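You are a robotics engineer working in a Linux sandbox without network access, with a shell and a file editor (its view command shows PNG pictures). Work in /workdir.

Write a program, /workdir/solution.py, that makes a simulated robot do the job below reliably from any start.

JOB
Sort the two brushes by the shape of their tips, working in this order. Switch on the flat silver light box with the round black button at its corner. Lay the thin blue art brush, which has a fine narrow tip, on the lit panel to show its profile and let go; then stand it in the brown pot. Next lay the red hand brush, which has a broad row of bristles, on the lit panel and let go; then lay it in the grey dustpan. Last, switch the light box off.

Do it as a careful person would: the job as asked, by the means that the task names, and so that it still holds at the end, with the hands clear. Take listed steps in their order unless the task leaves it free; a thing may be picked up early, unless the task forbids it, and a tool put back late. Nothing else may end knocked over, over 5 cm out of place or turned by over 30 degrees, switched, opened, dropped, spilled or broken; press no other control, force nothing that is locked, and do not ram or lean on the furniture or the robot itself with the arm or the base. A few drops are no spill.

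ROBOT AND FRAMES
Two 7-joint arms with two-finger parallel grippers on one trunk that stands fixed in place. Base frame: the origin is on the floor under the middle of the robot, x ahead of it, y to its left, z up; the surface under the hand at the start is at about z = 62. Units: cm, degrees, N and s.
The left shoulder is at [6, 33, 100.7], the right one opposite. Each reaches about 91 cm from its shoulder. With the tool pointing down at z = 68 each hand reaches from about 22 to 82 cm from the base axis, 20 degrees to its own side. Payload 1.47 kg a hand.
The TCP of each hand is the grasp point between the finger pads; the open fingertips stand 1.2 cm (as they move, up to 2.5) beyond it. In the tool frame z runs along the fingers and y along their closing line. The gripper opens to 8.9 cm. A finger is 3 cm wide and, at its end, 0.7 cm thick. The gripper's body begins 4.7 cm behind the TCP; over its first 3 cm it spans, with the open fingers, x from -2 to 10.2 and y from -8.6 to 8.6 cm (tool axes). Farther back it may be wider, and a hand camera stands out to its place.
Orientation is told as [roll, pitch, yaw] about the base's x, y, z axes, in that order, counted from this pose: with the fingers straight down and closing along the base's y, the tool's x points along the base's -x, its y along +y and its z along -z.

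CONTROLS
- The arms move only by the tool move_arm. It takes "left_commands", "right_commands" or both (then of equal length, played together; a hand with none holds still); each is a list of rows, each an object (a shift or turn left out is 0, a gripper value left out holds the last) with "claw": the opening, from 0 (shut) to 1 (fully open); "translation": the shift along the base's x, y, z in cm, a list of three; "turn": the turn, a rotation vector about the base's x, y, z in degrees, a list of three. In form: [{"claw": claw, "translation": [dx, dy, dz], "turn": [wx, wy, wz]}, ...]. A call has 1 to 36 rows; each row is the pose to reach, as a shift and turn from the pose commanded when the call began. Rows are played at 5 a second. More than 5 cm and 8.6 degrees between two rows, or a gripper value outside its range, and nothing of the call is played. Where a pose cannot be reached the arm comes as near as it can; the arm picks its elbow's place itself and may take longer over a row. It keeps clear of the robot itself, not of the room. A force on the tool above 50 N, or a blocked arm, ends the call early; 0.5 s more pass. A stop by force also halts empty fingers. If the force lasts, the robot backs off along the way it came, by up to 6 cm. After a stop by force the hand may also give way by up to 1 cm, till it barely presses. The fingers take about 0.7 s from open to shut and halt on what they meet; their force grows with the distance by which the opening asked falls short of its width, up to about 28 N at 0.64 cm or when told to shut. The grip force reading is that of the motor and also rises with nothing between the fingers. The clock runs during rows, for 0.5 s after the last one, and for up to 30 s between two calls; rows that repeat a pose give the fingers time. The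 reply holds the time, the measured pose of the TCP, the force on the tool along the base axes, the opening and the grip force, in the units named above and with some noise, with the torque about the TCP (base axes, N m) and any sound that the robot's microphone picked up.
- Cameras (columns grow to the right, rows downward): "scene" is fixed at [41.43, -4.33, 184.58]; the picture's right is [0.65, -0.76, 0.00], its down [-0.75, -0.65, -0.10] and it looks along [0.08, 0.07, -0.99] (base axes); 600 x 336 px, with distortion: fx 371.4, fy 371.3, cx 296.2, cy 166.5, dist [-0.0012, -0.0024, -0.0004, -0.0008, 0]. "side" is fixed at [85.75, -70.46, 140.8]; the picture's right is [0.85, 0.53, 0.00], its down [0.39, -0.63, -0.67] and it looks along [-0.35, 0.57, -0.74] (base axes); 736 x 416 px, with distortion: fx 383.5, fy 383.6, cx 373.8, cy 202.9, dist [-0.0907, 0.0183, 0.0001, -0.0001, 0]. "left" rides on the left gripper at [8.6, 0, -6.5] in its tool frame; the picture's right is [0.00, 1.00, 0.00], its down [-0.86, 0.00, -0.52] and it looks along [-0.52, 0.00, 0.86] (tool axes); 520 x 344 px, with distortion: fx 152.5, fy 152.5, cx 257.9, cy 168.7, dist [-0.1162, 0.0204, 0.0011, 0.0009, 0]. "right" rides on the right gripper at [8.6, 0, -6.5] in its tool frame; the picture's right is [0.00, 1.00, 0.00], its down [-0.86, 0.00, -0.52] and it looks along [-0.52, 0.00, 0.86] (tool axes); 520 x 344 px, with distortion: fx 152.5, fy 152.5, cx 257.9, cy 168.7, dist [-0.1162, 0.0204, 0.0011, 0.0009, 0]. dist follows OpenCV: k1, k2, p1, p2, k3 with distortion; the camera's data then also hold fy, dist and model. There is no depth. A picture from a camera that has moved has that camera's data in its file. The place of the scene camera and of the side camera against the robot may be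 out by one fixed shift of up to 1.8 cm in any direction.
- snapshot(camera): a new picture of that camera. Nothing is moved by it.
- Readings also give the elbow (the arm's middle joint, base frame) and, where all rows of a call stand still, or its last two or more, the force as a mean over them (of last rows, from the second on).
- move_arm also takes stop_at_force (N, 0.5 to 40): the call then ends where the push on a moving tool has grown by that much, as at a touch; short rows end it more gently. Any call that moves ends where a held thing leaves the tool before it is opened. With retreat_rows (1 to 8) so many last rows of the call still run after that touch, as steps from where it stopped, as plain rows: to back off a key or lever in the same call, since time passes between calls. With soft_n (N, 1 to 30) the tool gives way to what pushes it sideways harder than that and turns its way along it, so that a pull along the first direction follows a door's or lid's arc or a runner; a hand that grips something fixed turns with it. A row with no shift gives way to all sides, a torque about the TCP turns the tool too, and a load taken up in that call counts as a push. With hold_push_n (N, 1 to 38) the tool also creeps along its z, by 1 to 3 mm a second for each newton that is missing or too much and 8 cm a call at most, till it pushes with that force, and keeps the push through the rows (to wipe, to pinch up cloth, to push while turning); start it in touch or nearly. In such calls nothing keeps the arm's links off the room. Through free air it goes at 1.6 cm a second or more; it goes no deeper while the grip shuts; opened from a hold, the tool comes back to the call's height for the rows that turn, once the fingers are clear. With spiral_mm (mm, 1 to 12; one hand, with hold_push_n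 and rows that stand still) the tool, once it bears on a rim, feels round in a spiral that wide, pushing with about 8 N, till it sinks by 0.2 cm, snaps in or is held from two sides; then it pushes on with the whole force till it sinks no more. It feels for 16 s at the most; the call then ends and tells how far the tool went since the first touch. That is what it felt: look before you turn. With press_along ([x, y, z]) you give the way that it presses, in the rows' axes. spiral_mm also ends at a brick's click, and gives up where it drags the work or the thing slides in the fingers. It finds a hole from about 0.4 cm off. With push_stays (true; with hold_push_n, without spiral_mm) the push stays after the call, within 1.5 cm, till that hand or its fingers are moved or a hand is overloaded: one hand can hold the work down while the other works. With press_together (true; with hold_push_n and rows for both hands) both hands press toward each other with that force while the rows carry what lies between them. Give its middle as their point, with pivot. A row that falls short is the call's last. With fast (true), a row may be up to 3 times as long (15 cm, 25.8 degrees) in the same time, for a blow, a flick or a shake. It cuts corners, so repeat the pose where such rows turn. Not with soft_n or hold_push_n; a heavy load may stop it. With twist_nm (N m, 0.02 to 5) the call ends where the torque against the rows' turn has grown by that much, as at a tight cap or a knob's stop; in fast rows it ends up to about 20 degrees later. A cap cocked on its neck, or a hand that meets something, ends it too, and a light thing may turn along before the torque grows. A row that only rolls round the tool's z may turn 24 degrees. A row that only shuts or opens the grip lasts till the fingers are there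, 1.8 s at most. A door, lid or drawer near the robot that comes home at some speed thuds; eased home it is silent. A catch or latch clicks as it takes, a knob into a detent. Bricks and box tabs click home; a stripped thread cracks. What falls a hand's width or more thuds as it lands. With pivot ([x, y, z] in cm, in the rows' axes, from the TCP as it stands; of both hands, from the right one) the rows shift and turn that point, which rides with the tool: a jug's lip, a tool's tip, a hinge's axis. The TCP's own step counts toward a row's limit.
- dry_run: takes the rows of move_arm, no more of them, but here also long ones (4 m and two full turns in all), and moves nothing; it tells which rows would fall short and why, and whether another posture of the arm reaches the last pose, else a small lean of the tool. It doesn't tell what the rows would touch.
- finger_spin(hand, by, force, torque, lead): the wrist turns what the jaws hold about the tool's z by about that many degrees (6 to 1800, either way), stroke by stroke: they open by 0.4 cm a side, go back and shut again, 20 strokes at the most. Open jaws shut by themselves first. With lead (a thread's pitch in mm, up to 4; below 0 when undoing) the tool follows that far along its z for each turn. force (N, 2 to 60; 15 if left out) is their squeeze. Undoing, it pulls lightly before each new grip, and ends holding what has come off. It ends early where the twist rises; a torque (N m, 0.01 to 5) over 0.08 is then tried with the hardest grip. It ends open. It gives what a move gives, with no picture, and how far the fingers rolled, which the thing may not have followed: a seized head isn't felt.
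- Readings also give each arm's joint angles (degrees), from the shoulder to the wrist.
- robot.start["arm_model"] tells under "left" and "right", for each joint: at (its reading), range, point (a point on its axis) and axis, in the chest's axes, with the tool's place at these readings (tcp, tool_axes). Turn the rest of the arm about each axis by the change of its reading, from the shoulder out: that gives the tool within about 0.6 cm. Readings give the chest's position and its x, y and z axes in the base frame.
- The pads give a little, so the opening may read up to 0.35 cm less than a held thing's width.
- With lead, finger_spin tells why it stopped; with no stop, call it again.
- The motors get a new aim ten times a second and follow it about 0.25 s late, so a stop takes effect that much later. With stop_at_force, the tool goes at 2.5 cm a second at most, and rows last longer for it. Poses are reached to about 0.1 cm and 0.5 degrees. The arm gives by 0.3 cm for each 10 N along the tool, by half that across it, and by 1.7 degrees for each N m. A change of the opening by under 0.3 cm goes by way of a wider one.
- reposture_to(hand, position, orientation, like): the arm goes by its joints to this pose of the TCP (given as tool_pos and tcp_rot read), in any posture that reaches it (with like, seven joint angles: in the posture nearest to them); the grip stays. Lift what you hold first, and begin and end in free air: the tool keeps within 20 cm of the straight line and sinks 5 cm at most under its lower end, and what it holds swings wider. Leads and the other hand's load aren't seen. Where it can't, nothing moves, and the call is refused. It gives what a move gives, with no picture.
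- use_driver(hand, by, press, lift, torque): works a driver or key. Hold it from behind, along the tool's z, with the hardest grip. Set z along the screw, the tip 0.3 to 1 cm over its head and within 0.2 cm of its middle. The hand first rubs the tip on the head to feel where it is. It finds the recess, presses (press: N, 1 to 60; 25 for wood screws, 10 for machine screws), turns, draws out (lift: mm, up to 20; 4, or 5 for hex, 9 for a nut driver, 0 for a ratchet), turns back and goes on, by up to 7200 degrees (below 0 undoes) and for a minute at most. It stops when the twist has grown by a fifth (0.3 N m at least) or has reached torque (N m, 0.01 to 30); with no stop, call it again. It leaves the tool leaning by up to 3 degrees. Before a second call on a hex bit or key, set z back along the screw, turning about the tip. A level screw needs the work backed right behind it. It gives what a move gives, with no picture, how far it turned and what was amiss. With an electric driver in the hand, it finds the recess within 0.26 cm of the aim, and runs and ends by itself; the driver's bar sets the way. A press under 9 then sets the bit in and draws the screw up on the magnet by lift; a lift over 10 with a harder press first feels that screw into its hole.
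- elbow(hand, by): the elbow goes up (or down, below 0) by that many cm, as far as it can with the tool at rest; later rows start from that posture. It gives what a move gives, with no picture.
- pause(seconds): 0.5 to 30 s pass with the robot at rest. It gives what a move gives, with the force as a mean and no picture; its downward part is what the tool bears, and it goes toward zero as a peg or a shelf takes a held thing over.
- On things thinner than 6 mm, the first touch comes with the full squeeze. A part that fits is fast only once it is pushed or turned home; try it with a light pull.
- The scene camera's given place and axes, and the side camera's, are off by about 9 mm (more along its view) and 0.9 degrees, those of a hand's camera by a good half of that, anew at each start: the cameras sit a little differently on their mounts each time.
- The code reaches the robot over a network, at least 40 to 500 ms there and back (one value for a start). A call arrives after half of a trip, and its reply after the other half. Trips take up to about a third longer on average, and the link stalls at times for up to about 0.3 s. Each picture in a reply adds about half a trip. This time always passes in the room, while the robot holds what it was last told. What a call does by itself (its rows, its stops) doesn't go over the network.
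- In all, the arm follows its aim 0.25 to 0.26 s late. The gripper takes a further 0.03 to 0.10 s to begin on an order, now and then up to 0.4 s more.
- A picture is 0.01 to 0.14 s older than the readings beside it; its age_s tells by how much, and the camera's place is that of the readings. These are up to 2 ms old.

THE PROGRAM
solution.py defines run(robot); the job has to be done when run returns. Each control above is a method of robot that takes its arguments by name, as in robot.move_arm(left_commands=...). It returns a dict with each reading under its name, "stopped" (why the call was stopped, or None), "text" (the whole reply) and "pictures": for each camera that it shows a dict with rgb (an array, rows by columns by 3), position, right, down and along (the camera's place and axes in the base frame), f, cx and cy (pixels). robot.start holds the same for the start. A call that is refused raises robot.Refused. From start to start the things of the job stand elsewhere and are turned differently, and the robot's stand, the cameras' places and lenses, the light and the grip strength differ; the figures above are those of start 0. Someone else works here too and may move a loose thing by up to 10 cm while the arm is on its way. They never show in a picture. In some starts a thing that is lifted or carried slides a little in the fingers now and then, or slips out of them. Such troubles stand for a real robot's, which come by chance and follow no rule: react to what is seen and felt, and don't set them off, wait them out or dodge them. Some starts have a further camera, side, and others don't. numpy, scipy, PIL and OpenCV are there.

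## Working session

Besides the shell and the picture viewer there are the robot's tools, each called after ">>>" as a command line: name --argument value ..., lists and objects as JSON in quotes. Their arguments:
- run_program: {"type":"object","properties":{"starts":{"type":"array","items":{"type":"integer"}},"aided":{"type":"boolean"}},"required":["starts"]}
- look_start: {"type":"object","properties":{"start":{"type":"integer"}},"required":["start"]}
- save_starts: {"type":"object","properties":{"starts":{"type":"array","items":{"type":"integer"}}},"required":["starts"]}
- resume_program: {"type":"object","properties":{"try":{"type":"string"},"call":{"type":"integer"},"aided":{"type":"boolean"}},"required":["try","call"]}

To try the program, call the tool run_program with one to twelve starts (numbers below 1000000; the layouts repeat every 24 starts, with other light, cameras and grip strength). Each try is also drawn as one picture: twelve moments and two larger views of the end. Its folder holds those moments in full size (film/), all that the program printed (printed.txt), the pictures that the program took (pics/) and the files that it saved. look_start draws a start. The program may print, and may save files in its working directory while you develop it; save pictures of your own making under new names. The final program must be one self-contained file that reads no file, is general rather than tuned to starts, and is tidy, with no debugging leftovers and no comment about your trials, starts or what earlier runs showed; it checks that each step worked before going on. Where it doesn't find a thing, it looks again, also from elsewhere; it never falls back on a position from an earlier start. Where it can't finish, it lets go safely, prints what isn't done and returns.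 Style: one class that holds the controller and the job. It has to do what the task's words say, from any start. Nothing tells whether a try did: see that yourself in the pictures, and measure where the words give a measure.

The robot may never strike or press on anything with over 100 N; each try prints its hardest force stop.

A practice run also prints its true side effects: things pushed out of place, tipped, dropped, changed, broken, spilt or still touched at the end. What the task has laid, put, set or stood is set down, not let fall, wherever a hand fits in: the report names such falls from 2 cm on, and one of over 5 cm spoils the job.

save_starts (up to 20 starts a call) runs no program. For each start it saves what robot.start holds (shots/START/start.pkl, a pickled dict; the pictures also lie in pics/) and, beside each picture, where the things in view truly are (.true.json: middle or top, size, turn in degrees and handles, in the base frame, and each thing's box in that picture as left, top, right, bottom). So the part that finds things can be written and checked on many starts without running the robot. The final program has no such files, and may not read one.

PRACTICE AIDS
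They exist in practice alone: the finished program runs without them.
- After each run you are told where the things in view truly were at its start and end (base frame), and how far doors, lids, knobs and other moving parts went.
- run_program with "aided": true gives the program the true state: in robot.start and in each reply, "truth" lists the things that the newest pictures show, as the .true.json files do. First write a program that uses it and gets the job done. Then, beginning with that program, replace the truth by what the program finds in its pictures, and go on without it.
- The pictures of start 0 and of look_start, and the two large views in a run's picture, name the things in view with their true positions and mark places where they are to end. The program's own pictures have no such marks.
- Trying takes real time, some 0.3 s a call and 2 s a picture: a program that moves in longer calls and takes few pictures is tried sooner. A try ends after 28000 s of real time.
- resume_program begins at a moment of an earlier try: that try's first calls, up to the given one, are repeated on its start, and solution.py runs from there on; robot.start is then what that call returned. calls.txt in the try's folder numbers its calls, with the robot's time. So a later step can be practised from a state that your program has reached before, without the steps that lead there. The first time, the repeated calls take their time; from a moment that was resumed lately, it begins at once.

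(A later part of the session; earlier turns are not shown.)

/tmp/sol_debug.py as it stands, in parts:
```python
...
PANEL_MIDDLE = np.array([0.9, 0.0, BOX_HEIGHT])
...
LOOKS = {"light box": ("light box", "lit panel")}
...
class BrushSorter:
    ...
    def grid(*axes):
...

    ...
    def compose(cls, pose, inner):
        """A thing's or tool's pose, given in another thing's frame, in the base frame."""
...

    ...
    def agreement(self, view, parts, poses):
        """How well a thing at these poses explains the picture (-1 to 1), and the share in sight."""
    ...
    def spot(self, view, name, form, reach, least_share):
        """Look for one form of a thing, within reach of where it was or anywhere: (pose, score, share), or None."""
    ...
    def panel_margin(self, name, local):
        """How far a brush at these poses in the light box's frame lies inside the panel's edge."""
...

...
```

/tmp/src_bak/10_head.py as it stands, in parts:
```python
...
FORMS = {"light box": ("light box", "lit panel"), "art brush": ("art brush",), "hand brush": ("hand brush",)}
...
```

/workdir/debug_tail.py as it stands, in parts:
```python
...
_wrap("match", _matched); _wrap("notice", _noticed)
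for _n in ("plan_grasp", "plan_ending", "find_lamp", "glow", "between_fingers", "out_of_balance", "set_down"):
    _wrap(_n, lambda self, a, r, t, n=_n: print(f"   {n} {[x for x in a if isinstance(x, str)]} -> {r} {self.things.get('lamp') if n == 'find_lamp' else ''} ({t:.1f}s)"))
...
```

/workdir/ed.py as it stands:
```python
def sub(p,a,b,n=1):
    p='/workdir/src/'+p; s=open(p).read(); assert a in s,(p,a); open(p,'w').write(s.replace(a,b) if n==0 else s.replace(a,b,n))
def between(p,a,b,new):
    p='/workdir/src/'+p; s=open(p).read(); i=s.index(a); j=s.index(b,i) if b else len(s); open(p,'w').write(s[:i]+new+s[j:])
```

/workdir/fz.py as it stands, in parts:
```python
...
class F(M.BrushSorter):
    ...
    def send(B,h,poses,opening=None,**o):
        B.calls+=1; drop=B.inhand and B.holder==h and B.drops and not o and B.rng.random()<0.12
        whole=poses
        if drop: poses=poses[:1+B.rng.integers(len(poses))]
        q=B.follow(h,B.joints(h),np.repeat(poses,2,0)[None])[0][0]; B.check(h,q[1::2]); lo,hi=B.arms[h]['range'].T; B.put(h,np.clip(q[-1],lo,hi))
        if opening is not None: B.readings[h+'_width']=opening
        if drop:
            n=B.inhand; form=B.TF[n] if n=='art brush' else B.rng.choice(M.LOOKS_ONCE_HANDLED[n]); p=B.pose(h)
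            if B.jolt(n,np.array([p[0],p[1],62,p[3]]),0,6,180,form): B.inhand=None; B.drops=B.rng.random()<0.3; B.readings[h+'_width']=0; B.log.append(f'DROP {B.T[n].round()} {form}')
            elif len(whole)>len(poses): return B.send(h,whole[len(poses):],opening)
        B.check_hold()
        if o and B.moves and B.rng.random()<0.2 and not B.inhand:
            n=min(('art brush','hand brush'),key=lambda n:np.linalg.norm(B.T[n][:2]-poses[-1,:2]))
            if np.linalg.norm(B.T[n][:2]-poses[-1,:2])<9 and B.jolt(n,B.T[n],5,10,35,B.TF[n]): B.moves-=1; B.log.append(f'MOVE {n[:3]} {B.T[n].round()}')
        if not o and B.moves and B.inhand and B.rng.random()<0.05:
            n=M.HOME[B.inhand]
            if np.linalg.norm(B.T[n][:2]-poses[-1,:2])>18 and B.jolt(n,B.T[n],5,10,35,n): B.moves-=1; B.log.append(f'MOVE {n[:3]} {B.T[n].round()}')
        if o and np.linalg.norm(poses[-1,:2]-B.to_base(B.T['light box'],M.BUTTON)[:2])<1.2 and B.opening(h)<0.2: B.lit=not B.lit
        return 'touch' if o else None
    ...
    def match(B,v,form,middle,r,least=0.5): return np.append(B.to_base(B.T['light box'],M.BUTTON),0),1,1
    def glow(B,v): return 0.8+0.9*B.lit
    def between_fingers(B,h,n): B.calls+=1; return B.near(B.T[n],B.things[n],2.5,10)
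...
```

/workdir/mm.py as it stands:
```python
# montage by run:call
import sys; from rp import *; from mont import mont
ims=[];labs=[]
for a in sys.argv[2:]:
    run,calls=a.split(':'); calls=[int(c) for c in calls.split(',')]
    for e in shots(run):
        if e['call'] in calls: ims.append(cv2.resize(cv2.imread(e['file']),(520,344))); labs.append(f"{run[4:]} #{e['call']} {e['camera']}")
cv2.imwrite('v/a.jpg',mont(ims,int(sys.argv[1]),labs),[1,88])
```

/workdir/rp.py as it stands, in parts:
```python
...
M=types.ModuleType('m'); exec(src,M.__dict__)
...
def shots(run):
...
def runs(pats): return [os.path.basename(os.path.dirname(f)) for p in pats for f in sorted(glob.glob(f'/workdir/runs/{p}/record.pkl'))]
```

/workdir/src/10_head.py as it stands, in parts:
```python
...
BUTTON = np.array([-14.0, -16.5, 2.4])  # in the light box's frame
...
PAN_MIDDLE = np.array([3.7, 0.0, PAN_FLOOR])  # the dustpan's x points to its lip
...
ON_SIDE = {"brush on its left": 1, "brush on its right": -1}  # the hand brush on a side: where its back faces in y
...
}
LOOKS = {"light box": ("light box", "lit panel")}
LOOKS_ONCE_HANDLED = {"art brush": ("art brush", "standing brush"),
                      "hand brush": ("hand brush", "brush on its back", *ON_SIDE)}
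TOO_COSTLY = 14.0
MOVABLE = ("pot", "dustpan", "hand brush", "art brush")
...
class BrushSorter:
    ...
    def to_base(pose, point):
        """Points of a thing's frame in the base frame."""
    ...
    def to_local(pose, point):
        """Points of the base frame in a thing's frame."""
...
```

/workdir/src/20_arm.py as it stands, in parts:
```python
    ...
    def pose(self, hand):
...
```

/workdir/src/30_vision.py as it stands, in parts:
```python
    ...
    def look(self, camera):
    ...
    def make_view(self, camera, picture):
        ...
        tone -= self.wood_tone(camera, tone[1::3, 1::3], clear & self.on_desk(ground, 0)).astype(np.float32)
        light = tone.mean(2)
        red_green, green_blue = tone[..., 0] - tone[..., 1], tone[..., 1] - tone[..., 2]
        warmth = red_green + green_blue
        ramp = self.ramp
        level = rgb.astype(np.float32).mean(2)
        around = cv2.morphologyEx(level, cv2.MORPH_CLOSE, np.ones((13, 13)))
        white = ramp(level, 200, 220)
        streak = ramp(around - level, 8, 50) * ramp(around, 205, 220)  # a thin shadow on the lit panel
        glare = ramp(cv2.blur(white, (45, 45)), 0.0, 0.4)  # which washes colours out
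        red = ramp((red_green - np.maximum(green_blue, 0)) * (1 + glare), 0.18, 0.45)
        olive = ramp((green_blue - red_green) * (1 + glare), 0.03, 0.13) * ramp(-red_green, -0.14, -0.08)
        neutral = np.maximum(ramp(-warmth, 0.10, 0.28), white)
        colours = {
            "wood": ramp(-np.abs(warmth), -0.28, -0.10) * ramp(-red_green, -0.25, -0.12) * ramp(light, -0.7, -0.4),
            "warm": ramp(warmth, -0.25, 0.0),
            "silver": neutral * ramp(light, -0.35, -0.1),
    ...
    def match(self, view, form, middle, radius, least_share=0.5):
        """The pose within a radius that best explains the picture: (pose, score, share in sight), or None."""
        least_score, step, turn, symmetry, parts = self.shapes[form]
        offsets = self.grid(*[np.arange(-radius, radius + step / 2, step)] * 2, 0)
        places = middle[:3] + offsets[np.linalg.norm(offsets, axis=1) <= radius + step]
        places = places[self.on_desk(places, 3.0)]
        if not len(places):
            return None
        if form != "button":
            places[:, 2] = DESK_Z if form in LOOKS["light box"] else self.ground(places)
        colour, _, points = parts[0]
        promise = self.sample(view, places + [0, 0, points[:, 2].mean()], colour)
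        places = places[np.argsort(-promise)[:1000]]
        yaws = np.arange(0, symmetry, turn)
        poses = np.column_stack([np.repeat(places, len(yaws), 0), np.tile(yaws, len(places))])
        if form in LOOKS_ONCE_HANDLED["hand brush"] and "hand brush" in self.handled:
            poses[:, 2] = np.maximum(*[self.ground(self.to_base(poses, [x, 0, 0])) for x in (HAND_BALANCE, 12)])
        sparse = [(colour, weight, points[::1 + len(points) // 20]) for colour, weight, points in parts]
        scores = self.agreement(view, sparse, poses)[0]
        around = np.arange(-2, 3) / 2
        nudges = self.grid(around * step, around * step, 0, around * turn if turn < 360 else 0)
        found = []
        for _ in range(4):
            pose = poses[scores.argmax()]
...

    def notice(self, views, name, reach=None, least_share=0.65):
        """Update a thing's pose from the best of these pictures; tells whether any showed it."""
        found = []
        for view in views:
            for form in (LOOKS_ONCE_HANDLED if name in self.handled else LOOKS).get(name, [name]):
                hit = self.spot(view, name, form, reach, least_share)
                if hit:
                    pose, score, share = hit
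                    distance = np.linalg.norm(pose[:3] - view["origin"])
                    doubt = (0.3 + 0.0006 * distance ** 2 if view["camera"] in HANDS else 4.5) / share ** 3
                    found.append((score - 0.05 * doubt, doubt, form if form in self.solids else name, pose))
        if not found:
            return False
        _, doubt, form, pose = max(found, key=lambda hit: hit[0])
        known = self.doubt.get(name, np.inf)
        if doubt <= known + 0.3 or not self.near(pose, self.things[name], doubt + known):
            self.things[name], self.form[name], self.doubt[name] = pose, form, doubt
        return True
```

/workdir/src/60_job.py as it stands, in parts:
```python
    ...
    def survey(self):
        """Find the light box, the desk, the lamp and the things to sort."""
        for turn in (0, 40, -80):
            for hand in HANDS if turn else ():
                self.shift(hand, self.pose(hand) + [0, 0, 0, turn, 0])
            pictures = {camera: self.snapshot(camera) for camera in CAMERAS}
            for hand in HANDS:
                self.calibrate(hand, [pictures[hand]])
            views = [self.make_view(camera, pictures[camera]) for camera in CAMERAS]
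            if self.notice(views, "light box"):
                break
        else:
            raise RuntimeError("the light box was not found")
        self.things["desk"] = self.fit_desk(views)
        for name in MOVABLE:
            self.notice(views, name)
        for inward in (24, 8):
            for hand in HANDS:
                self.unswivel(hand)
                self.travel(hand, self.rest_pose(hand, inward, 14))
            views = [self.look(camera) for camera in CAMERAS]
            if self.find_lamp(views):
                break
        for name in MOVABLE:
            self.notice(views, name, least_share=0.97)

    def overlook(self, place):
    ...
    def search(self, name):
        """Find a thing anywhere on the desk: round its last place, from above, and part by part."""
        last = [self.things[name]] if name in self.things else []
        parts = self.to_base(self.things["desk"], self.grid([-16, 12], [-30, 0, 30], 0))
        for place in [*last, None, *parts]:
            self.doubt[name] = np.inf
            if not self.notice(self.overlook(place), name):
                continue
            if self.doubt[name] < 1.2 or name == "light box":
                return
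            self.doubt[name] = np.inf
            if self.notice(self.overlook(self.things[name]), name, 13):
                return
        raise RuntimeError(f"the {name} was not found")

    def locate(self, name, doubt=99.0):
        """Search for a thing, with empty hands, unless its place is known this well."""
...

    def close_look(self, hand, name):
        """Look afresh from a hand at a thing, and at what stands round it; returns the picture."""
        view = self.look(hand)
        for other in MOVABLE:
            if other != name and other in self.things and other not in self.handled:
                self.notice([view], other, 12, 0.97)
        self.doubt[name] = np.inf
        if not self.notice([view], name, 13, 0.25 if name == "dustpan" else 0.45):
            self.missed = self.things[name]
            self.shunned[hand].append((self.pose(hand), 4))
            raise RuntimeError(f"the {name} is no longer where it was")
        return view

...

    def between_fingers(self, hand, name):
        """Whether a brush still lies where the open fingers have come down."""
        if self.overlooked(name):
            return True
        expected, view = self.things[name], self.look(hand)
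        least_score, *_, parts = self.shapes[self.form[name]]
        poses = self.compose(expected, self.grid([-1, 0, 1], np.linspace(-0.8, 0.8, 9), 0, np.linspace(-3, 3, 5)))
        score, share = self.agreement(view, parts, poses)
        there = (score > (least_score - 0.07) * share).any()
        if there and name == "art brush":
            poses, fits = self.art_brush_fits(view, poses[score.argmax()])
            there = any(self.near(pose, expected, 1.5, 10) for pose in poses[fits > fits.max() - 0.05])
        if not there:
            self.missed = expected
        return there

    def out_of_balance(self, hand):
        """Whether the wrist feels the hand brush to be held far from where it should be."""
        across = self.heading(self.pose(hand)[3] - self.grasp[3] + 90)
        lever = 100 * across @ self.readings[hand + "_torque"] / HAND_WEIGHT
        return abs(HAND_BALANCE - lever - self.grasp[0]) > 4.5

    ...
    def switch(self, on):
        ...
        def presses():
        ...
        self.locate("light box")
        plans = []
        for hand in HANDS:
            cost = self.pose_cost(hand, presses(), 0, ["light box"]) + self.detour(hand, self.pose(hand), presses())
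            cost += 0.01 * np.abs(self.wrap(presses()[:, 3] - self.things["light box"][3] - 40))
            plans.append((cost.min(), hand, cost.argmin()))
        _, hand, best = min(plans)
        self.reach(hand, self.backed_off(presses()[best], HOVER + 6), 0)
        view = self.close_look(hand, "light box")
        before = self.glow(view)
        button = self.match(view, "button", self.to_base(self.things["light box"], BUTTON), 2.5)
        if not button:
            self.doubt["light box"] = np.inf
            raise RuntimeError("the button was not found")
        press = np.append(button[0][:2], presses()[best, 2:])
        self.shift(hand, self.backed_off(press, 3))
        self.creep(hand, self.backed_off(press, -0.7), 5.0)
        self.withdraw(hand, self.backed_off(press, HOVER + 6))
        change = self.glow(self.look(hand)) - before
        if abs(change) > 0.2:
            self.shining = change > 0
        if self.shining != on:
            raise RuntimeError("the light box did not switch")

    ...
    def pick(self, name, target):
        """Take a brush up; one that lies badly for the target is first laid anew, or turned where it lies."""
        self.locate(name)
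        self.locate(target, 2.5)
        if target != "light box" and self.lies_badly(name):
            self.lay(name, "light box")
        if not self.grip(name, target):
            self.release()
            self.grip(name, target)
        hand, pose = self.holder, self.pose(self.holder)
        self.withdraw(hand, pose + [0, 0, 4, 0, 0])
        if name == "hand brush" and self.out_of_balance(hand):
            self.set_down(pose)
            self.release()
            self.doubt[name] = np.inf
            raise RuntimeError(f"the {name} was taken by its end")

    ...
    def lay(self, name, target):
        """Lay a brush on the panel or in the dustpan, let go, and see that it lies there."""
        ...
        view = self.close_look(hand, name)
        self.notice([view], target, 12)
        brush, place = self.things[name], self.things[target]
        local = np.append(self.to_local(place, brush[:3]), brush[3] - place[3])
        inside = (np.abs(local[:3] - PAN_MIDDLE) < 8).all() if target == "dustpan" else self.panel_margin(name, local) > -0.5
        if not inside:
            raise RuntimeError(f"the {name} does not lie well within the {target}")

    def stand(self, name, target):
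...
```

```bash
cd /workdir && for s in 92 101; do grep -v '^\s*$' runs/026_start$s/printed.txt | grep -B14 "well within" | cut -c1-170; grep "light box: True" runs/026_start$s/printed.txt | cut -c1-150; done; cp runs/026_start97/film.png v/b.png
```

```text
#59 move r t166 p[48.88, -4.5, 68.11] r[0.0, -0.2, 78.7] F[0.2, -0.1, -0.1] w3.59 q[32, 38, 1, 117, -2, 25, 136] 
#60 move r t168 p[48.85, -4.49, 72.01] r[-0.1, -0.7, 78.7] F[-0.5, -0.1, -2.6] w3.59 q[32, 32, 2, 118, -1, 29, 136] 
   out_of_balance ['right'] -> False  (0.0s)
   plan_ending ['light box'] -> (np.float64(3.7722187780220007), array([ 64.7,   2.5,  70.4, 450.4,   0. ]))  (0.9s)
#61 move r t172 p[64.57, 2.52, 78.34] r[0.0, -0.3, 90.1] F[0.1, 0.5, -2.3] w3.59 q[30, 56, 3, 64, -2, 61, 122] 
#62 move r t177 p[64.66, 2.51, 70.32] r[0.1, -0.3, 90.0] F[0.0, -0.3, -1.9] w3.59 q[30, 64, 2, 62, -2, 54, 122] stopped in row 21 (right hand): the force on the tool chan
   set_down [] -> -0.1058687758827972  (0.0s)
#63 move r t180 p[64.66, 2.61, 70.39] r[-0.1, -0.4, 90.0] F[-0.1, 0.3, -0.7] w6.32 q[30, 64, 2, 62, -2, 54, 122] 
#64 move r t182 p[64.6, 2.49, 82.5] r[0.0, -0.4, 90.0] F[-0.2, -0.5, -0.2] w6.32 q[30, 52, 2, 62, -1, 65, 122] 
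#65 snap right
   pot: False [53.8 36.3 62.   0. ]  d0.7 sc [0] 
   dustpan: False [ 54.7 -41.   62.  351.5]  d1.3 sc [0] 
   hand brush: True [ 64.5   5.7  64.2 270.3]  d0.8 sc [(0.97, 1.0), 0, 0, 0] 
   light box: True [71.4  0.4 62.   0.4]  d2.1 sc [(0.45, 0.7), (0.63, 0.73)] 
Setback: the hand brush does not lie well within the light box
   light box: True [73.5 -0.  62.  -0.6]  d4.5 sc [(0.96, 1.0), 0, (0.76, 0.88), 0, (0.78, 0.9), 0] 
   light box: True [71.5 -0.  62.   0. ]  d1.9 sc [(0.8, 0.85), 0] 
   light box: True [71.7  5.5 62.   0.4]  d2.1 sc [(0.45, 0.69), 0] 
   light box: True [71.4  0.4 62.   0.4]  d2.1 sc [(0.45, 0.7), (0.63, 0.73)] 
   light box: True [71.5  0.7 62.   0.5]  d2.1 sc [(0.6, 0.73), 0] 
   light box: True [71.9  0.2 62.   0.3]  d1.2 sc [(0.76, 0.86), (1.0, 1.0)] 
#60 move l t157 p[45.07, -9.51, 72.48] r[-0.3, -14.9, 112.3] F[-0.4, -0.4, -2.6] w3.6 q[38, 51, 15, 82, -19, 64, -8] 
   out_of_balance ['left'] -> False  (0.0s)
   plan_ending ['light box'] -> (np.float64(4.7713779834570476), array([65.2, 12.3, 70.7, 89.8, 15. ]))  (1.2s)
#61 elbo l t159 p[45.08, -9.52, 72.49] r[-0.3, -14.8, 112.3] F[-0.9, 0.4, -2.1] w3.6 q[38, 51, 15, 82, -19, 64, -8] 
#62 move l t164 p[65.22, 12.38, 78.66] r[-0.2, -15.0, 90.0] F[-0.4, -0.1, -2.9] w3.6 q[15, 48, 12, 77, -26, 64, -53] 
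#63 move l t169 p[65.05, 12.37, 70.64] r[-0.2, -15.0, 90.0] F[0.9, -0.3, -2.5] w3.6 q[16, 56, 11, 77, -28, 57, -50] stopped in row 21 (left hand): the force on the tool c
   set_down [] -> -0.03966997731150457  (0.0s)
#64 move l t171 p[65.09, 12.36, 70.62] r[-0.3, -15.0, 90.0] F[1.0, 0.4, 0.6] w6.38 q[16, 56, 11, 77, -28, 57, -50] 
#65 move l t173 p[65.12, 9.26, 82.27] r[0.0, -15.0, 89.9] F[-0.7, 0.4, -0.2] w6.38 q[18, 48, 13, 71, -24, 71, -53] 
#66 snap left
   pot: False [42.5 40.7 62.   0. ]  d0.7 sc [0] 
   dustpan: False [ 76.7 -31.8  62.  174.4]  d2.2 sc [0] 
   hand brush: True [65.1 10.1 64.2 89.7]  d1.0 sc [(0.86, 0.88), 0, 0, 0] 
   light box: True [72.1 15.4 62.  -1.7]  d1.4 sc [(0.48, 0.7), (0.47, 0.84)] 
Setback: the hand brush does not lie well within the light box
   light box: True [71.5 10.  62.   0. ]  d1.5 sc [(0.87, 0.92), 0, (0.83, 0.97), 0, (0.8, 0.95), 0] 
   light box: True [71.9  9.6 62.  -0.2]  d3.3 sc [(0.65, 0.75), 0] 
   light box: True [72.2  9.9 62.  -0.2]  d1.0 sc [(0.71, 0.95), (1.0, 1.0)] 
   light box: True [72.1 15.4 62.  -1.7]  d1.4 sc [(0.48, 0.7), (0.47, 0.84)] 
   light box: True [72.4 10.  62.   0. ]  d1.3 sc [(0.54, 0.75), (0.75, 0.81)] 
   light box: True [71.7  9.9 62.   0.6]  d3.3 sc [(0.69, 0.74), (0.64, 0.64)] 
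```

View /workdir/runs/026_start97/film.png

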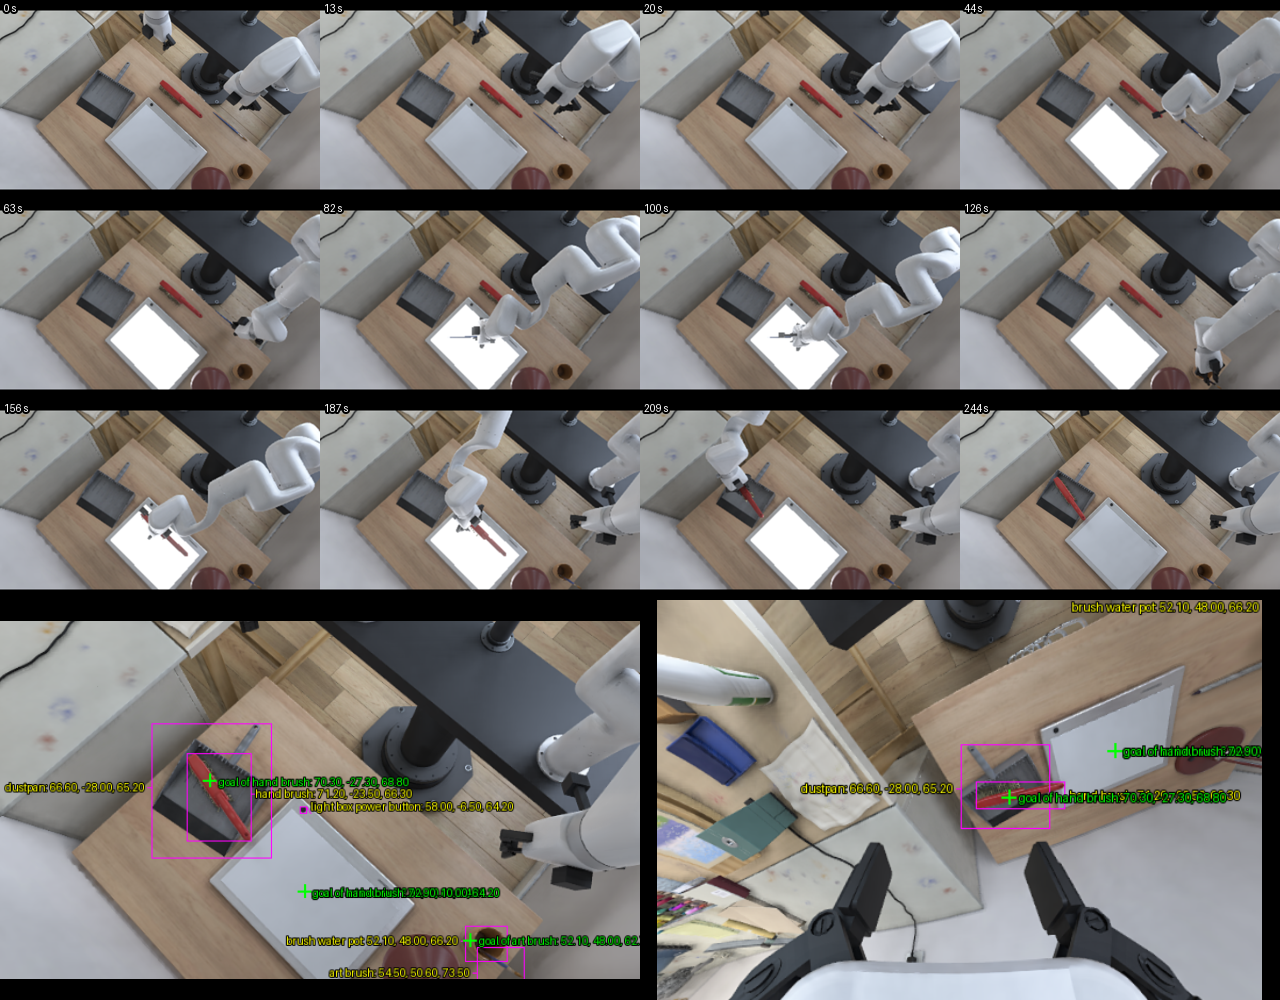

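```bash
cd /workdir && cat > t24.py <<'E'
from rp import *
rows=[]
for run in runs(['024*','025*','026*']):
    E=list(shots(run)); 
    boxes=np.array([e['state']['things']['light box'] for e in E if 'light box' in e['state']['things']]); ref=np.median(boxes,0)
    for e in E:
        if e['why'][-1]!='close_look' and 'close_look' not in e['why']: continue
        if 'lay' not in e['why']: continue
        B,view,p=e['make']()
        if np.linalg.norm(B.pose(e['camera'])[:2]-ref[:2])>19: continue
        parts=B.shapes['lit panel'][4]
        def ratio(box):
            poses=B.compose(box,B.grid(M.PANEL_MIDDLE[0]+np.array([-1,0,1]),[-1,0,1],0,[-1.5,0,1.5]))
            s,sh=B.agreement(view,parts,poses); return (s/np.maximum(sh,.01)).max(),sh.mean()
        r0=ratio(B.things['light box']); rs=[ratio(B.things['light box']+[*d,0,0])[0] for d in ((6,0),(-6,0),(0,6),(0,-6))]
        hits=[B.spot(view,'light box',f,12,0.45) for f in M.LOOKS['light box']]
        errs=[(round(np.linalg.norm(h[0][:2]-ref[:2]),1),round(h[1],2),round(h[2],2)) if h else None for h in hits]
        print(run,e['call'],f'{r0[0]:.2f} {r0[1]:.2f}',np.round(rs,2).tolist(),str(errs).replace('np.float64',''))
E
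python3 t24.py 2>&1 | head -80
```

```text
024_start74 33 0.99 0.86 [0.38999998569488525, 0.3799999952316284, 0.5600000023841858, 0.6000000238418579] [((0.8), 0.69, 0.8), ((0.8), 0.86, 0.86)]
024_start74 66 0.87 0.90 [0.5799999833106995, 0.3100000023841858, 0.6600000262260437, 0.5400000214576721] [None, ((0.2), 0.84, 0.94)]
024_start75 30 1.00 0.88 [0.3100000023841858, 0.4300000071525574, 0.5600000023841858, 0.5699999928474426] [((0.8), 0.67, 0.81), ((0.3), 0.88, 0.89)]
024_start75 60 0.90 0.91 [0.5699999928474426, 0.3400000035762787, 0.4699999988079071, 0.6100000143051147] [((0.6), 0.6, 0.82), ((0.1), 0.81, 0.91)]
024_start76 32 1.00 0.78 [0.36000001430511475, 0.4000000059604645, 0.699999988079071, 0.550000011920929] [((0.2), 0.53, 0.71), ((0.2), 0.77, 0.77)]
024_start76 67 0.86 0.88 [0.5299999713897705, 0.30000001192092896, 0.41999998688697815, 0.5699999928474426] [((2.5), 0.47, 0.87), ((0.0), 0.75, 0.87)]
024_start77 29 1.00 0.64 [0.3799999952316284, 0.2800000011920929, 0.699999988079071, 0.699999988079071] [((0.7), 0.5, 0.62), ((0.6), 0.64, 0.64)]
024_start77 59 0.82 0.70 [0.5600000023841858, 0.23999999463558197, 0.550000011920929, 0.5799999833106995] [((7.6), 0.48, 0.84), ((2.9), 0.55, 0.8)]
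024_start78 31 0.79 0.65 [0.28999999165534973, 0.15000000596046448, 0.7400000095367432, 0.5199999809265137] [((2.8), 0.51, 0.64), ((2.1), 0.58, 0.63)]
024_start78 67 0.75 0.89 [0.44999998807907104, 0.10999999940395355, 0.6899999976158142, 0.4699999988079071] [None, ((1.7), 0.69, 0.81)]
024_start79 37 0.99 0.72 [0.3199999928474426, 0.28999999165534973, 0.8299999833106995, 0.6499999761581421] [((3.1), 0.54, 0.62), ((0.1), 0.73, 0.73)]
024_start79 68 0.96 0.89 [0.4399999976158142, 0.38999998569488525, 0.5699999928474426, 0.7200000286102295] [((0.5), 0.73, 0.81), ((0.2), 0.88, 0.9)]
024_start80 30 1.00 0.86 [0.44999998807907104, 0.46000000834465027, 0.47999998927116394, 0.5099999904632568] [((0.1), 0.52, 0.78), ((0.0), 0.88, 0.88)]
024_start80 62 0.95 0.93 [0.3799999952316284, 0.3799999952316284, 0.5099999904632568, 0.5600000023841858] [((0.3), 0.84, 0.95), ((0.1), 0.89, 0.94)]
024_start81 31 0.99 0.73 [0.3700000047683716, 0.36000001430511475, 0.75, 0.5600000023841858] [((0.5), 0.48, 0.64), ((0.0), 0.74, 0.74)]
024_start81 86 0.89 0.92 [0.550000011920929, 0.33000001311302185, 0.5199999809265137, 0.6200000047683716] [((0.6), 0.62, 0.85), ((0.4), 0.89, 0.93)]
025_start76 32 0.94 0.76 [0.3499999940395355, 0.4000000059604645, 0.5799999833106995, 0.5400000214576721] [((0.5), 0.55, 0.71), ((0.5), 0.77, 0.77)]
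025_start76 65 0.84 0.93 [0.5600000023841858, 0.33000001311302185, 0.4699999988079071, 0.5099999904632568] [((0.4), 0.65, 0.85), ((0.5), 0.83, 0.93)]
025_start82 34 1.00 0.77 [0.3799999952316284, 0.4099999964237213, 0.8199999928474426, 0.5799999833106995] [((6.9), 0.5, 0.62), ((0.1), 0.78, 0.79)]
025_start82 59 0.96 0.80 [0.30000001192092896, 0.36000001430511475, 0.5899999737739563, 0.6899999976158142] [((0.4), 0.63, 0.7), ((0.8), 0.82, 0.82)]
025_start82 88 0.87 0.92 [0.5400000214576721, 0.3400000035762787, 0.5, 0.6100000143051147] [((1.1), 0.64, 0.87), ((0.4), 0.83, 0.92)]
025_start83 45 0.95 0.83 [0.4099999964237213, 0.4300000071525574, 0.5299999713897705, 0.5299999713897705] [((0.3), 0.7, 0.79), ((0.4), 0.81, 0.84)]
025_start83 78 0.87 0.92 [0.5400000214576721, 0.3499999940395355, 0.5099999904632568, 0.5799999833106995] [((0.3), 0.66, 0.84), ((0.6), 0.88, 0.92)]
025_start83 94 0.81 0.91 [0.550000011920929, 0.2800000011920929, 0.41999998688697815, 0.5600000023841858] [None, ((0.2), 0.82, 0.96)]
025_start84 42 0.69 0.64 [0.4300000071525574, 0.25, 0.44999998807907104, 0.3100000023841858] [None, ((2.9), 0.48, 0.73)]
025_start84 76 0.45 0.94 [0.23999999463558197, 0.11999999731779099, 0.3199999928474426, 0.3700000047683716] [((1.6), 0.6, 0.88), ((2.0), 0.53, 0.96)]
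025_start85 30 1.00 0.59 [0.4300000071525574, 0.25, 0.7200000286102295, 0.7200000286102295] [((0.6), 0.43, 0.61), ((0.4), 0.59, 0.59)]
025_start85 68 0.94 0.87 [0.41999998688697815, 0.4099999964237213, 0.5799999833106995, 0.699999988079071] [((0.6), 0.67, 0.79), ((0.6), 0.87, 0.89)]
025_start86 32 0.82 0.86 [0.3400000035762787, 0.36000001430511475, 0.46000000834465027, 0.4699999988079071] [((0.0), 0.78, 0.85), ((0.2), 0.7, 0.87)]
025_start86 84 0.90 0.71 [0.38999998569488525, 0.2199999988079071, 0.550000011920929, 0.6700000166893005] [((5.7), 0.53, 0.75), ((1.0), 0.67, 0.74)]
025_start87 30 1.00 0.71 [0.20999999344348907, 0.07999999821186066, 0.10000000149011612, 0.15000000596046448] [((0.1), 0.58, 0.64), ((0.0), 0.72, 0.72)]
025_start87 61 0.94 0.68 [0.03999999910593033, 0.15000000596046448, 0.11999999731779099, 0.029999999329447746] [((0.5), 0.54, 0.66), ((0.4), 0.67, 0.71)]
025_start88 41 1.00 0.77 [0.3400000035762787, 0.3700000047683716, 0.6600000262260437, 0.6000000238418579] [((0.4), 0.61, 0.71), ((0.0), 0.79, 0.79)]
025_start88 75 0.92 0.73 [0.38999998569488525, 0.1599999964237213, 0.7200000286102295, 0.5899999737739563] [((0.7), 0.57, 0.64), ((0.5), 0.71, 0.76)]
025_start89 30 1.00 0.56 [0.3499999940395355, 0.25999999046325684, 0.7400000095367432, 0.7300000190734863] [((9.9), 0.52, 0.54), ((9.4), 0.57, 0.57)]
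025_start89 72 0.48 0.80 [-0.019999999552965164, 0.05999999865889549, 0.75, 0.4000000059604645] [((9.9), 0.5, 0.58), ((9.2), 0.56, 0.62)]
025_start90 30 0.87 0.81 [0.3700000047683716, 0.3199999928474426, 0.5199999809265137, 0.5799999833106995] [((0.4), 0.66, 0.75), ((0.0), 0.75, 0.83)]
025_start90 63 0.87 0.87 [0.5199999809265137, 0.2800000011920929, 0.41999998688697815, 0.6100000143051147] [((2.3), 0.51, 0.83), ((0.4), 0.74, 0.85)]
026_start100 32 1.00 0.73 [0.36000001430511475, 0.3799999952316284, 0.75, 0.5899999737739563] [((0.6), 0.47, 0.64), ((0.4), 0.75, 0.75)]
026_start100 63 0.85 0.88 [0.5199999809265137, 0.3199999928474426, 0.38999998569488525, 0.5600000023841858] [((2.7), 0.5, 0.87), ((0.8), 0.78, 0.9)]
026_start101 33 1.00 0.63 [0.4300000071525574, 0.28999999165534973, 0.6700000166893005, 0.7099999785423279] [((0.6), 0.48, 0.62), ((0.3), 0.64, 0.64)]
026_start101 66 0.81 0.69 [0.5799999833106995, 0.23999999463558197, 0.5600000023841858, 0.550000011920929] [((0.5), 0.48, 0.7), ((5.5), 0.47, 0.84)]
026_start101 78 0.48 0.88 [0.07999999821186066, 0.05000000074505806, 0.3499999940395355, 0.9300000071525574] [((0.3), 0.54, 0.75), ((0.3), 0.75, 0.81)]
026_start102 31 0.96 0.71 [0.25, 0.27000001072883606, 0.7699999809265137, 0.49000000953674316] [((1.1), 0.6, 0.62), ((0.4), 0.72, 0.72)]
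026_start102 66 0.85 0.86 [0.5, 0.25, 0.7400000095367432, 0.5299999713897705] [None, ((0.4), 0.81, 0.86)]
026_start91 31 1.00 0.60 [0.3199999928474426, 0.3499999940395355, 0.699999988079071, 0.6700000166893005] [((0.6), 0.45, 0.56), ((0.2), 0.61, 0.61)]
026_start91 62 0.88 0.90 [0.5199999809265137, 0.3700000047683716, 0.4699999988079071, 0.5899999737739563] [((0.8), 0.58, 0.8), ((0.7), 0.82, 0.92)]
026_start92 31 0.99 0.61 [0.28999999165534973, 0.33000001311302185, 0.6000000238418579, 0.7099999785423279] [((4.8), 0.45, 0.69), ((1.0), 0.62, 0.62)]
026_start92 65 0.51 0.91 [0.20999999344348907, -0.0, 0.4000000059604645, 0.8399999737739563] [((4.6), 0.45, 0.7), ((0.4), 0.63, 0.73)]
026_start92 77 0.34 0.89 [0.14000000059604645, 0.10000000149011612, 0.25999999046325684, 0.28999999165534973] [((0.2), 0.6, 0.73), None]
026_start93 29 1.00 0.69 [0.30000001192092896, 0.27000001072883606, 0.7900000214576721, 0.6200000047683716] [((0.6), 0.51, 0.58), ((0.4), 0.72, 0.72)]
026_start93 60 0.88 0.66 [0.33000001311302185, 0.1899999976158142, 0.699999988079071, 0.6499999761581421] [((6.7), 0.51, 0.67), ((1.8), 0.63, 0.72)]
026_start94 29 1.00 0.86 [0.3799999952316284, 0.36000001430511475, 0.5899999737739563, 0.5600000023841858] [((0.9), 0.64, 0.77), ((0.3), 0.89, 0.89)]
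026_start94 61 0.95 0.92 [0.36000001430511475, 0.3100000023841858, 0.550000011920929, 0.5099999904632568] [((0.5), 0.81, 0.9), ((1.0), 0.89, 0.92)]
026_start95 33 0.93 0.83 [0.36000001430511475, 0.41999998688697815, 0.699999988079071, 0.5699999928474426] [((0.7), 0.63, 0.69), ((0.5), 0.82, 0.83)]
026_start95 64 0.89 0.92 [0.5600000023841858, 0.3499999940395355, 0.5099999904632568, 0.6600000262260437] [((0.6), 0.58, 0.76), ((0.5), 0.89, 0.93)]
026_start96 34 0.25 0.60 [0.10000000149011612, 0.05000000074505806, 0.20000000298023224, 0.14000000059604645] [((0.5), 0.59, 0.61), None]
026_start96 64 0.91 0.91 [0.4099999964237213, 0.3799999952316284, 0.5400000214576721, 0.6100000143051147] [((0.1), 0.7, 0.83), ((0.2), 0.84, 0.92)]
026_start97 33 0.98 0.78 [0.38999998569488525, 0.38999998569488525, 0.6499999761581421, 0.5699999928474426] [((0.6), 0.49, 0.67), ((0.7), 0.78, 0.78)]
026_start97 63 0.89 0.92 [0.550000011920929, 0.33000001311302185, 0.5400000214576721, 0.6299999952316284] [((0.6), 0.65, 0.85), ((0.5), 0.86, 0.92)]
026_start98 29 0.99 0.82 [0.4300000071525574, 0.3799999952316284, 0.800000011920929, 0.5899999737739563] [((1.3), 0.55, 0.75), ((0.4), 0.86, 0.86)]
026_start98 62 0.87 0.89 [0.49000000953674316, 0.27000001072883606, 0.4699999988079071, 0.6200000047683716] [None, ((0.2), 0.85, 0.97)]
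026_start99 32 0.90 0.60 [0.25999999046325684, 0.2800000011920929, 0.6499999761581421, 0.6000000238418579] [((0.2), 0.52, 0.55), ((1.0), 0.63, 0.63)]
```

```bash
cd /workdir && python3 - <<'E'
from ed import *
sub('10_head.py','''LOOKS = {"light box": ("light box", "lit panel")}
LOOKS_ONCE_HANDLED = {"art brush": ("art brush", "standing brush"),
                      "hand brush": ("hand brush", "brush on its back", *ON_SIDE)}
''','''FORMS = {"light box": ("light box", "lit panel"), "art brush": ("art brush", "standing brush"),
         "hand brush": ("hand brush", "brush on its back", *ON_SIDE)}
''')
sub('30_vision.py','form in LOOKS["light box"]','form in FORMS["light box"]')
sub('30_vision.py','form in LOOKS_ONCE_HANDLED["hand brush"]','form in FORMS["hand brush"]')
sub('30_vision.py','''    def notice(self, views, name, reach=None, least_share=0.65):
        """Update a thing's pose from the best of these pictures; tells whether any showed it."""
        found = []
        for view in views:
            for form in (LOOKS_ONCE_HANDLED if name in self.handled else LOOKS).get(name, [name]):
''','''    def notice(self, views, name, reach=None, least_share=0.65, any_form=True):
        """Update a thing's pose from the best of these pictures; tells whether any showed it."""
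        found = []
        for view in views:
            for form in FORMS.get(name, [name]) if any_form else [self.form.get(name, name)]:
''')
sub('60_job.py','''            self.notice(views, name)
        for inward''','''            self.notice(views, name, any_form=False)
        for inward''')
sub('60_job.py','''            self.notice(views, name, least_share=0.97)
''','''            self.notice(views, name, least_share=0.97, any_form=False)
        for name in MOVABLE:
            self.locate(name)
''')
sub('60_job.py','''            if self.doubt[name] < 1.2 or name == "light box":
''','''            if self.doubt[name] < (2.0 if name == "light box" else 1.2):
''')
between('60_job.py','    def close_look(','        self.doubt[name] = np.inf\n        if not self.notice([view], name, 13, 0.25','''    def glance(self, hand, name):
        """Take a picture from a hand at work on a thing, and note what stands round that."""
        view = self.look(hand)
        for other in MOVABLE:
            if other != name and other not in self.handled:
                self.notice([view], other, 12, 0.97, any_form=False)
        return view

    def close_look(self, hand, name):
        """Find a thing afresh from a hand near it; returns the picture."""
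        view = self.glance(hand, name)
''')
sub('60_job.py','''    def between_fingers(self''','''    def panel_has_moved(self, view):
        """Whether the picture shows the lit panel to be off its known place."""
        shifts = self.grid(np.arange(-10, 11), np.arange(-10, 11), 0, [-15, 0, 15])
        poses = self.compose(self.things["light box"], shifts + [PANEL_MIDDLE[0], 0, 0, 0])
        score, share = self.agreement(view, self.shapes["lit panel"][-1], poses)
        fit = score / np.maximum(share, 0.4)
        return fit.max() > fit[np.abs(shifts).max(1) <= 2].max() + 0.15

    def between_fingers(self''')
sub('60_job.py','''        view = self.close_look(hand, "light box")
        before = self.glow(view)
        button = self.match(view, "button", self.to_base(self.things["light box"], BUTTON), 2.5)
        if not button:
            self.doubt["light box"] = np.inf
            raise RuntimeError("the button was not found")
        press = np.append(button[0][:2], presses()[best, 2:])
''','''        view = self.glance(hand, "light box")
        expected = self.to_base(self.things["light box"], BUTTON)
        button = self.match(view, "button", expected, 5.0)
        if not button:
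            self.doubt["light box"] = np.inf
            raise RuntimeError("the button was not found")
        self.things["light box"][:2] += button[0][:2] - expected[:2]
        before, press = self.glow(view), presses()[best]
''')
sub('60_job.py','''        self.notice([view], target, 12)
        brush, place = self.things[name], self.things[target]
        local = np.append(self.to_local(place, brush[:3]), brush[3] - place[3])
        inside = (np.abs(local[:3] - PAN_MIDDLE) < 8).all() if target == "dustpan" else self.panel_margin(name, local) > -0.5
        if not inside:
            raise RuntimeError(f"the {name} does not lie well within the {target}")
''','''        if target == "dustpan":
            self.notice([view], target, 12)
        elif self.panel_has_moved(view):
            self.search(target)
        if not self.lies_within(name, target):
            raise RuntimeError(f"the {name} does not lie well within the {target}")
''')
sub('60_job.py','''    def out_of_balance(self''','''    def lies_within(self, name, target):
        """Whether a brush, as last seen, lies on the panel or in the dustpan."""
        brush, place = self.things[name], self.things[target]
        local = np.append(self.to_local(place, brush[:3]), brush[3] - place[3])
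        if target == "dustpan":
            return (np.abs(local[:3] - PAN_MIDDLE) < 8).all()
        return self.panel_margin(name, local) > -0.5

    def out_of_balance(self''')
sub('60_job.py','''        self.locate(target, 2.5)
''','''        self.locate(target, 2.0)
        if self.form[name] == "standing brush":
            raise RuntimeError(f"the {name} stands in the pot before its time")
''')
E
sed -i 's/LOOKS_ONCE_HANDLED/FORMS/g; s/M\.LOOKS\[/M.FORMS[/g' *.py; sed -i 's/    def glow(B,v)/    def panel_has_moved(B,v): return False\n    def glow(B,v)/' fz.py; sed -i 's/"between_fingers", "out_of_balance"/"between_fingers", "panel_has_moved", "out_of_balance"/' debug_tail.py
cat > t25.py <<'E'
from rp import *
rows=[];fp=[]
for run in runs(['023*','024*','025*','026*']):
    E=list(shots(run))
    for e in E:
        if 'lay' in e['why'] and 'close_look' in e['why']:
            B,view,p=e['make'](); box=B.things['light box'].copy()
            if np.linalg.norm(B.pose(e['camera'])[:2]-box[:2])>19: continue
            r=B.panel_has_moved(view); det=[]
            for d in ((7,0),(-7,0),(0,7),(0,-7)):
                B.things['light box']=box+[*d,0,0]; det.append(B.panel_has_moved(view))
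            rows.append([r,*det])
            if r: print('moved',run,e['call'])
        if 'switch' in e['why'] and 'close_look' in e['why']:
            B,view,p=e['make'](); ex=B.to_base(B.things['light box'],M.BUTTON); h=B.match(view,'button',ex,5.0)
            fp.append((round(np.linalg.norm(h[0][:2]-ex[:2]),1),round(h[1],2)) if h else (run,e['call']))
print(np.mean(rows,0)*100,len(rows)); print(str(fp).replace('np.float64',''))
E
python3 t25.py
```

```text
moved 025_start89 72
moved 026_start101 78
moved 026_start92 65
[  3.8  98.7 100.   94.9  93.7] 79
[((2.3), 1.0), ((0.2), 0.95), ((0.3), 0.98), ((0.5), 0.92), ((0.8), 0.98), ((0.2), 0.94), ((2.0), 1.0), ((0.5), 0.97), ((0.5), 1.0), ((0.9), 0.99), ((0.9), 1.0), ((0.4), 0.97), ((3.9), 0.97), ((0.3), 0.98), ((0.5), 0.98), ((0.6), 0.97), ((1.8), 0.99), ((0.5), 0.95), ((3.5), 0.96), ((0.2), 0.93), ((1.4), 1.0), ((3.1), 1.0), ((0.6), 0.96), ((0.1), 0.97), ((0.4), 1.0), ((0.3), 0.98), ((0.5), 0.97), ((0.6), 0.9), ((0.3), 0.98), ((0.6), 0.93), ((1.2), 0.96), ((0.7), 0.89), ((0.9), 1.0), ((0.4), 0.96), ((1.9), 0.98), ((0.7), 0.91), ((0.7), 0.99), ((0.7), 0.97), ((0.3), 0.99), ((0.1), 0.93), ((0.2), 0.98), ((0.4), 0.92), ((0.4), 1.0), ((0.2), 1.0), ((0.5), 0.99), ((0.3), 0.97), ((1.0), 0.95), ((2.5), 0.47), ((0.9), 1.0), ((0.2), 0.94), ((2.5), 0.98), ((0.9), 0.97), ((0.5), 0.99), ((0.4), 0.83), ((2.4), 0.99), ((0.7), 0.99), ((2.1), 0.98), ((0.8), 0.96), ((1.4), 0.98), ((0.6), 0.95), ((0.6), 0.99), ((1.8), 0.87), ((1.0), 0.99), ((1.2), 0.97), ((1.3), 1.0), ((0.7), 0.97), ((0.1), 1.0), ((0.2), 0.96), ((1.9), 1.0), ((0.5), 0.92), ((1.1), 0.99), ((0.8), 0.97), ((0.1), 0.99), ((0.8), 0.88)]
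```

```bash
cd /workdir && grep -v '^\s*$' runs/025_start89/printed.txt | grep -E "light box|Setback|done|hand brush: True" | cut -c1-150; python3 -c "
from rp import *
print([(e['call'],e['why']) for e in shots('025_start89') if e['call']>60])"; python3 mm.py 2 025_start89:72,75,78,93
```

```text
   light box: True [71.  -0.2 62.  -0.2]  d4.6 sc [(0.97, 0.99), 0, (0.82, 0.91), 0, (0.86, 0.95), 0] 
   hand brush: True [ 42.   -4.8  62.  273.9]  d1.4 sc [(0.76, 0.76), (0.99, 1.0), (1.0, 1.0)] 
   hand brush: True [ 42.   -4.8  62.  273.9]  d1.4 sc [(1.0, 1.0), (1.0, 1.0), (1.0, 1.0)] 
   light box: True [ 72.   -0.4  62.  359.3]  d2.2 sc [(0.74, 0.83), 0] 
   plan_grasp ['art brush', 'light box'] -> (np.float64(2.29531843261158), 'right', array([2. , 0. , 2.6, 0. , 0. ]), 0)  (2.3s)
   plan_ending ['light box'] -> (np.float64(1.4644881601512663), array([ 64.9,  -5.3,  66.8, 629.3,   0. ]))  (0.8s)
   light box: True [ 71.7  -9.9  62.  359.4]  d2.5 sc [(0.48, 0.67), 0] 
   hand brush: True [ 42.3  -4.7  62.  273.3]  d1.0 sc [(0.85, 1.0)] 
   plan_grasp ['hand brush', 'light box'] -> (np.float64(4.449806802289103), 'right', array([3. , 0. , 6.2, 0. , 0. ]), 0)  (1.7s)
   hand brush: True [ 41.8  -4.8  62.  273.4]  d1.0 sc [(0.87, 0.88)] 
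   plan_ending ['light box'] -> (np.float64(4.175356274268101), array([ 71.2, -12.5,  70.4, 599.4,   0. ]))  (0.7s)
Setback: the hand brush is not in the fingers
   hand brush: True [ 47.2  -2.   62.  272.5]  d0.9 sc [(0.97, 1.0), 0, 0, (0.55, 1.0)] 
   plan_grasp ['hand brush', 'light box'] -> (np.float64(4.36024610163865), 'right', array([3. , 0. , 6.2, 0. , 0. ]), 0)  (1.8s)
   hand brush: True [ 47.1  -2.2  62.  272.8]  d1.0 sc [(0.87, 0.88), 0, (0.43, 0.7), 0] 
   plan_ending ['light box'] -> (np.float64(4.079634551421169), array([ 71.2, -12.5,  70.4, 599.4,   0. ]))  (0.7s)
   hand brush: True [ 72.8  -9.9  64.2 238.7]  d1.1 sc [(0.86, 0.88), 0, 0, 0] 
   light box: False [ 71.7  -9.9  62.  359.4]  d2.5 sc [0, 0] 
   hand brush: True [ 72.8 -10.   64.2 238.6]  d1.0 sc [(0.86, 0.88), 0, 0, 0] 
   hand brush: True [ 70.7 -34.8  62.  238.3]  d1.1 sc [(0.87, 0.88), 0, 0, 0] 
   light box: True [71.6 -0.7 62.  -0.6]  d10.6 sc [(0.44, 0.49), (0.49, 0.49)] 
The job is done.
[(62, ['close_look', 'approach']), (65, ['between_fingers', 'g']), (72, ['close_look', 'lay']), (74, ['close_look', 'approach']), (77, ['between_fingers', 'g']), (81, ['close_look', 'bring']), (86, ['close_look', 'lay']), (88, ['close_look', 'switch']), (92, ['switch', 'persist'])]
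```

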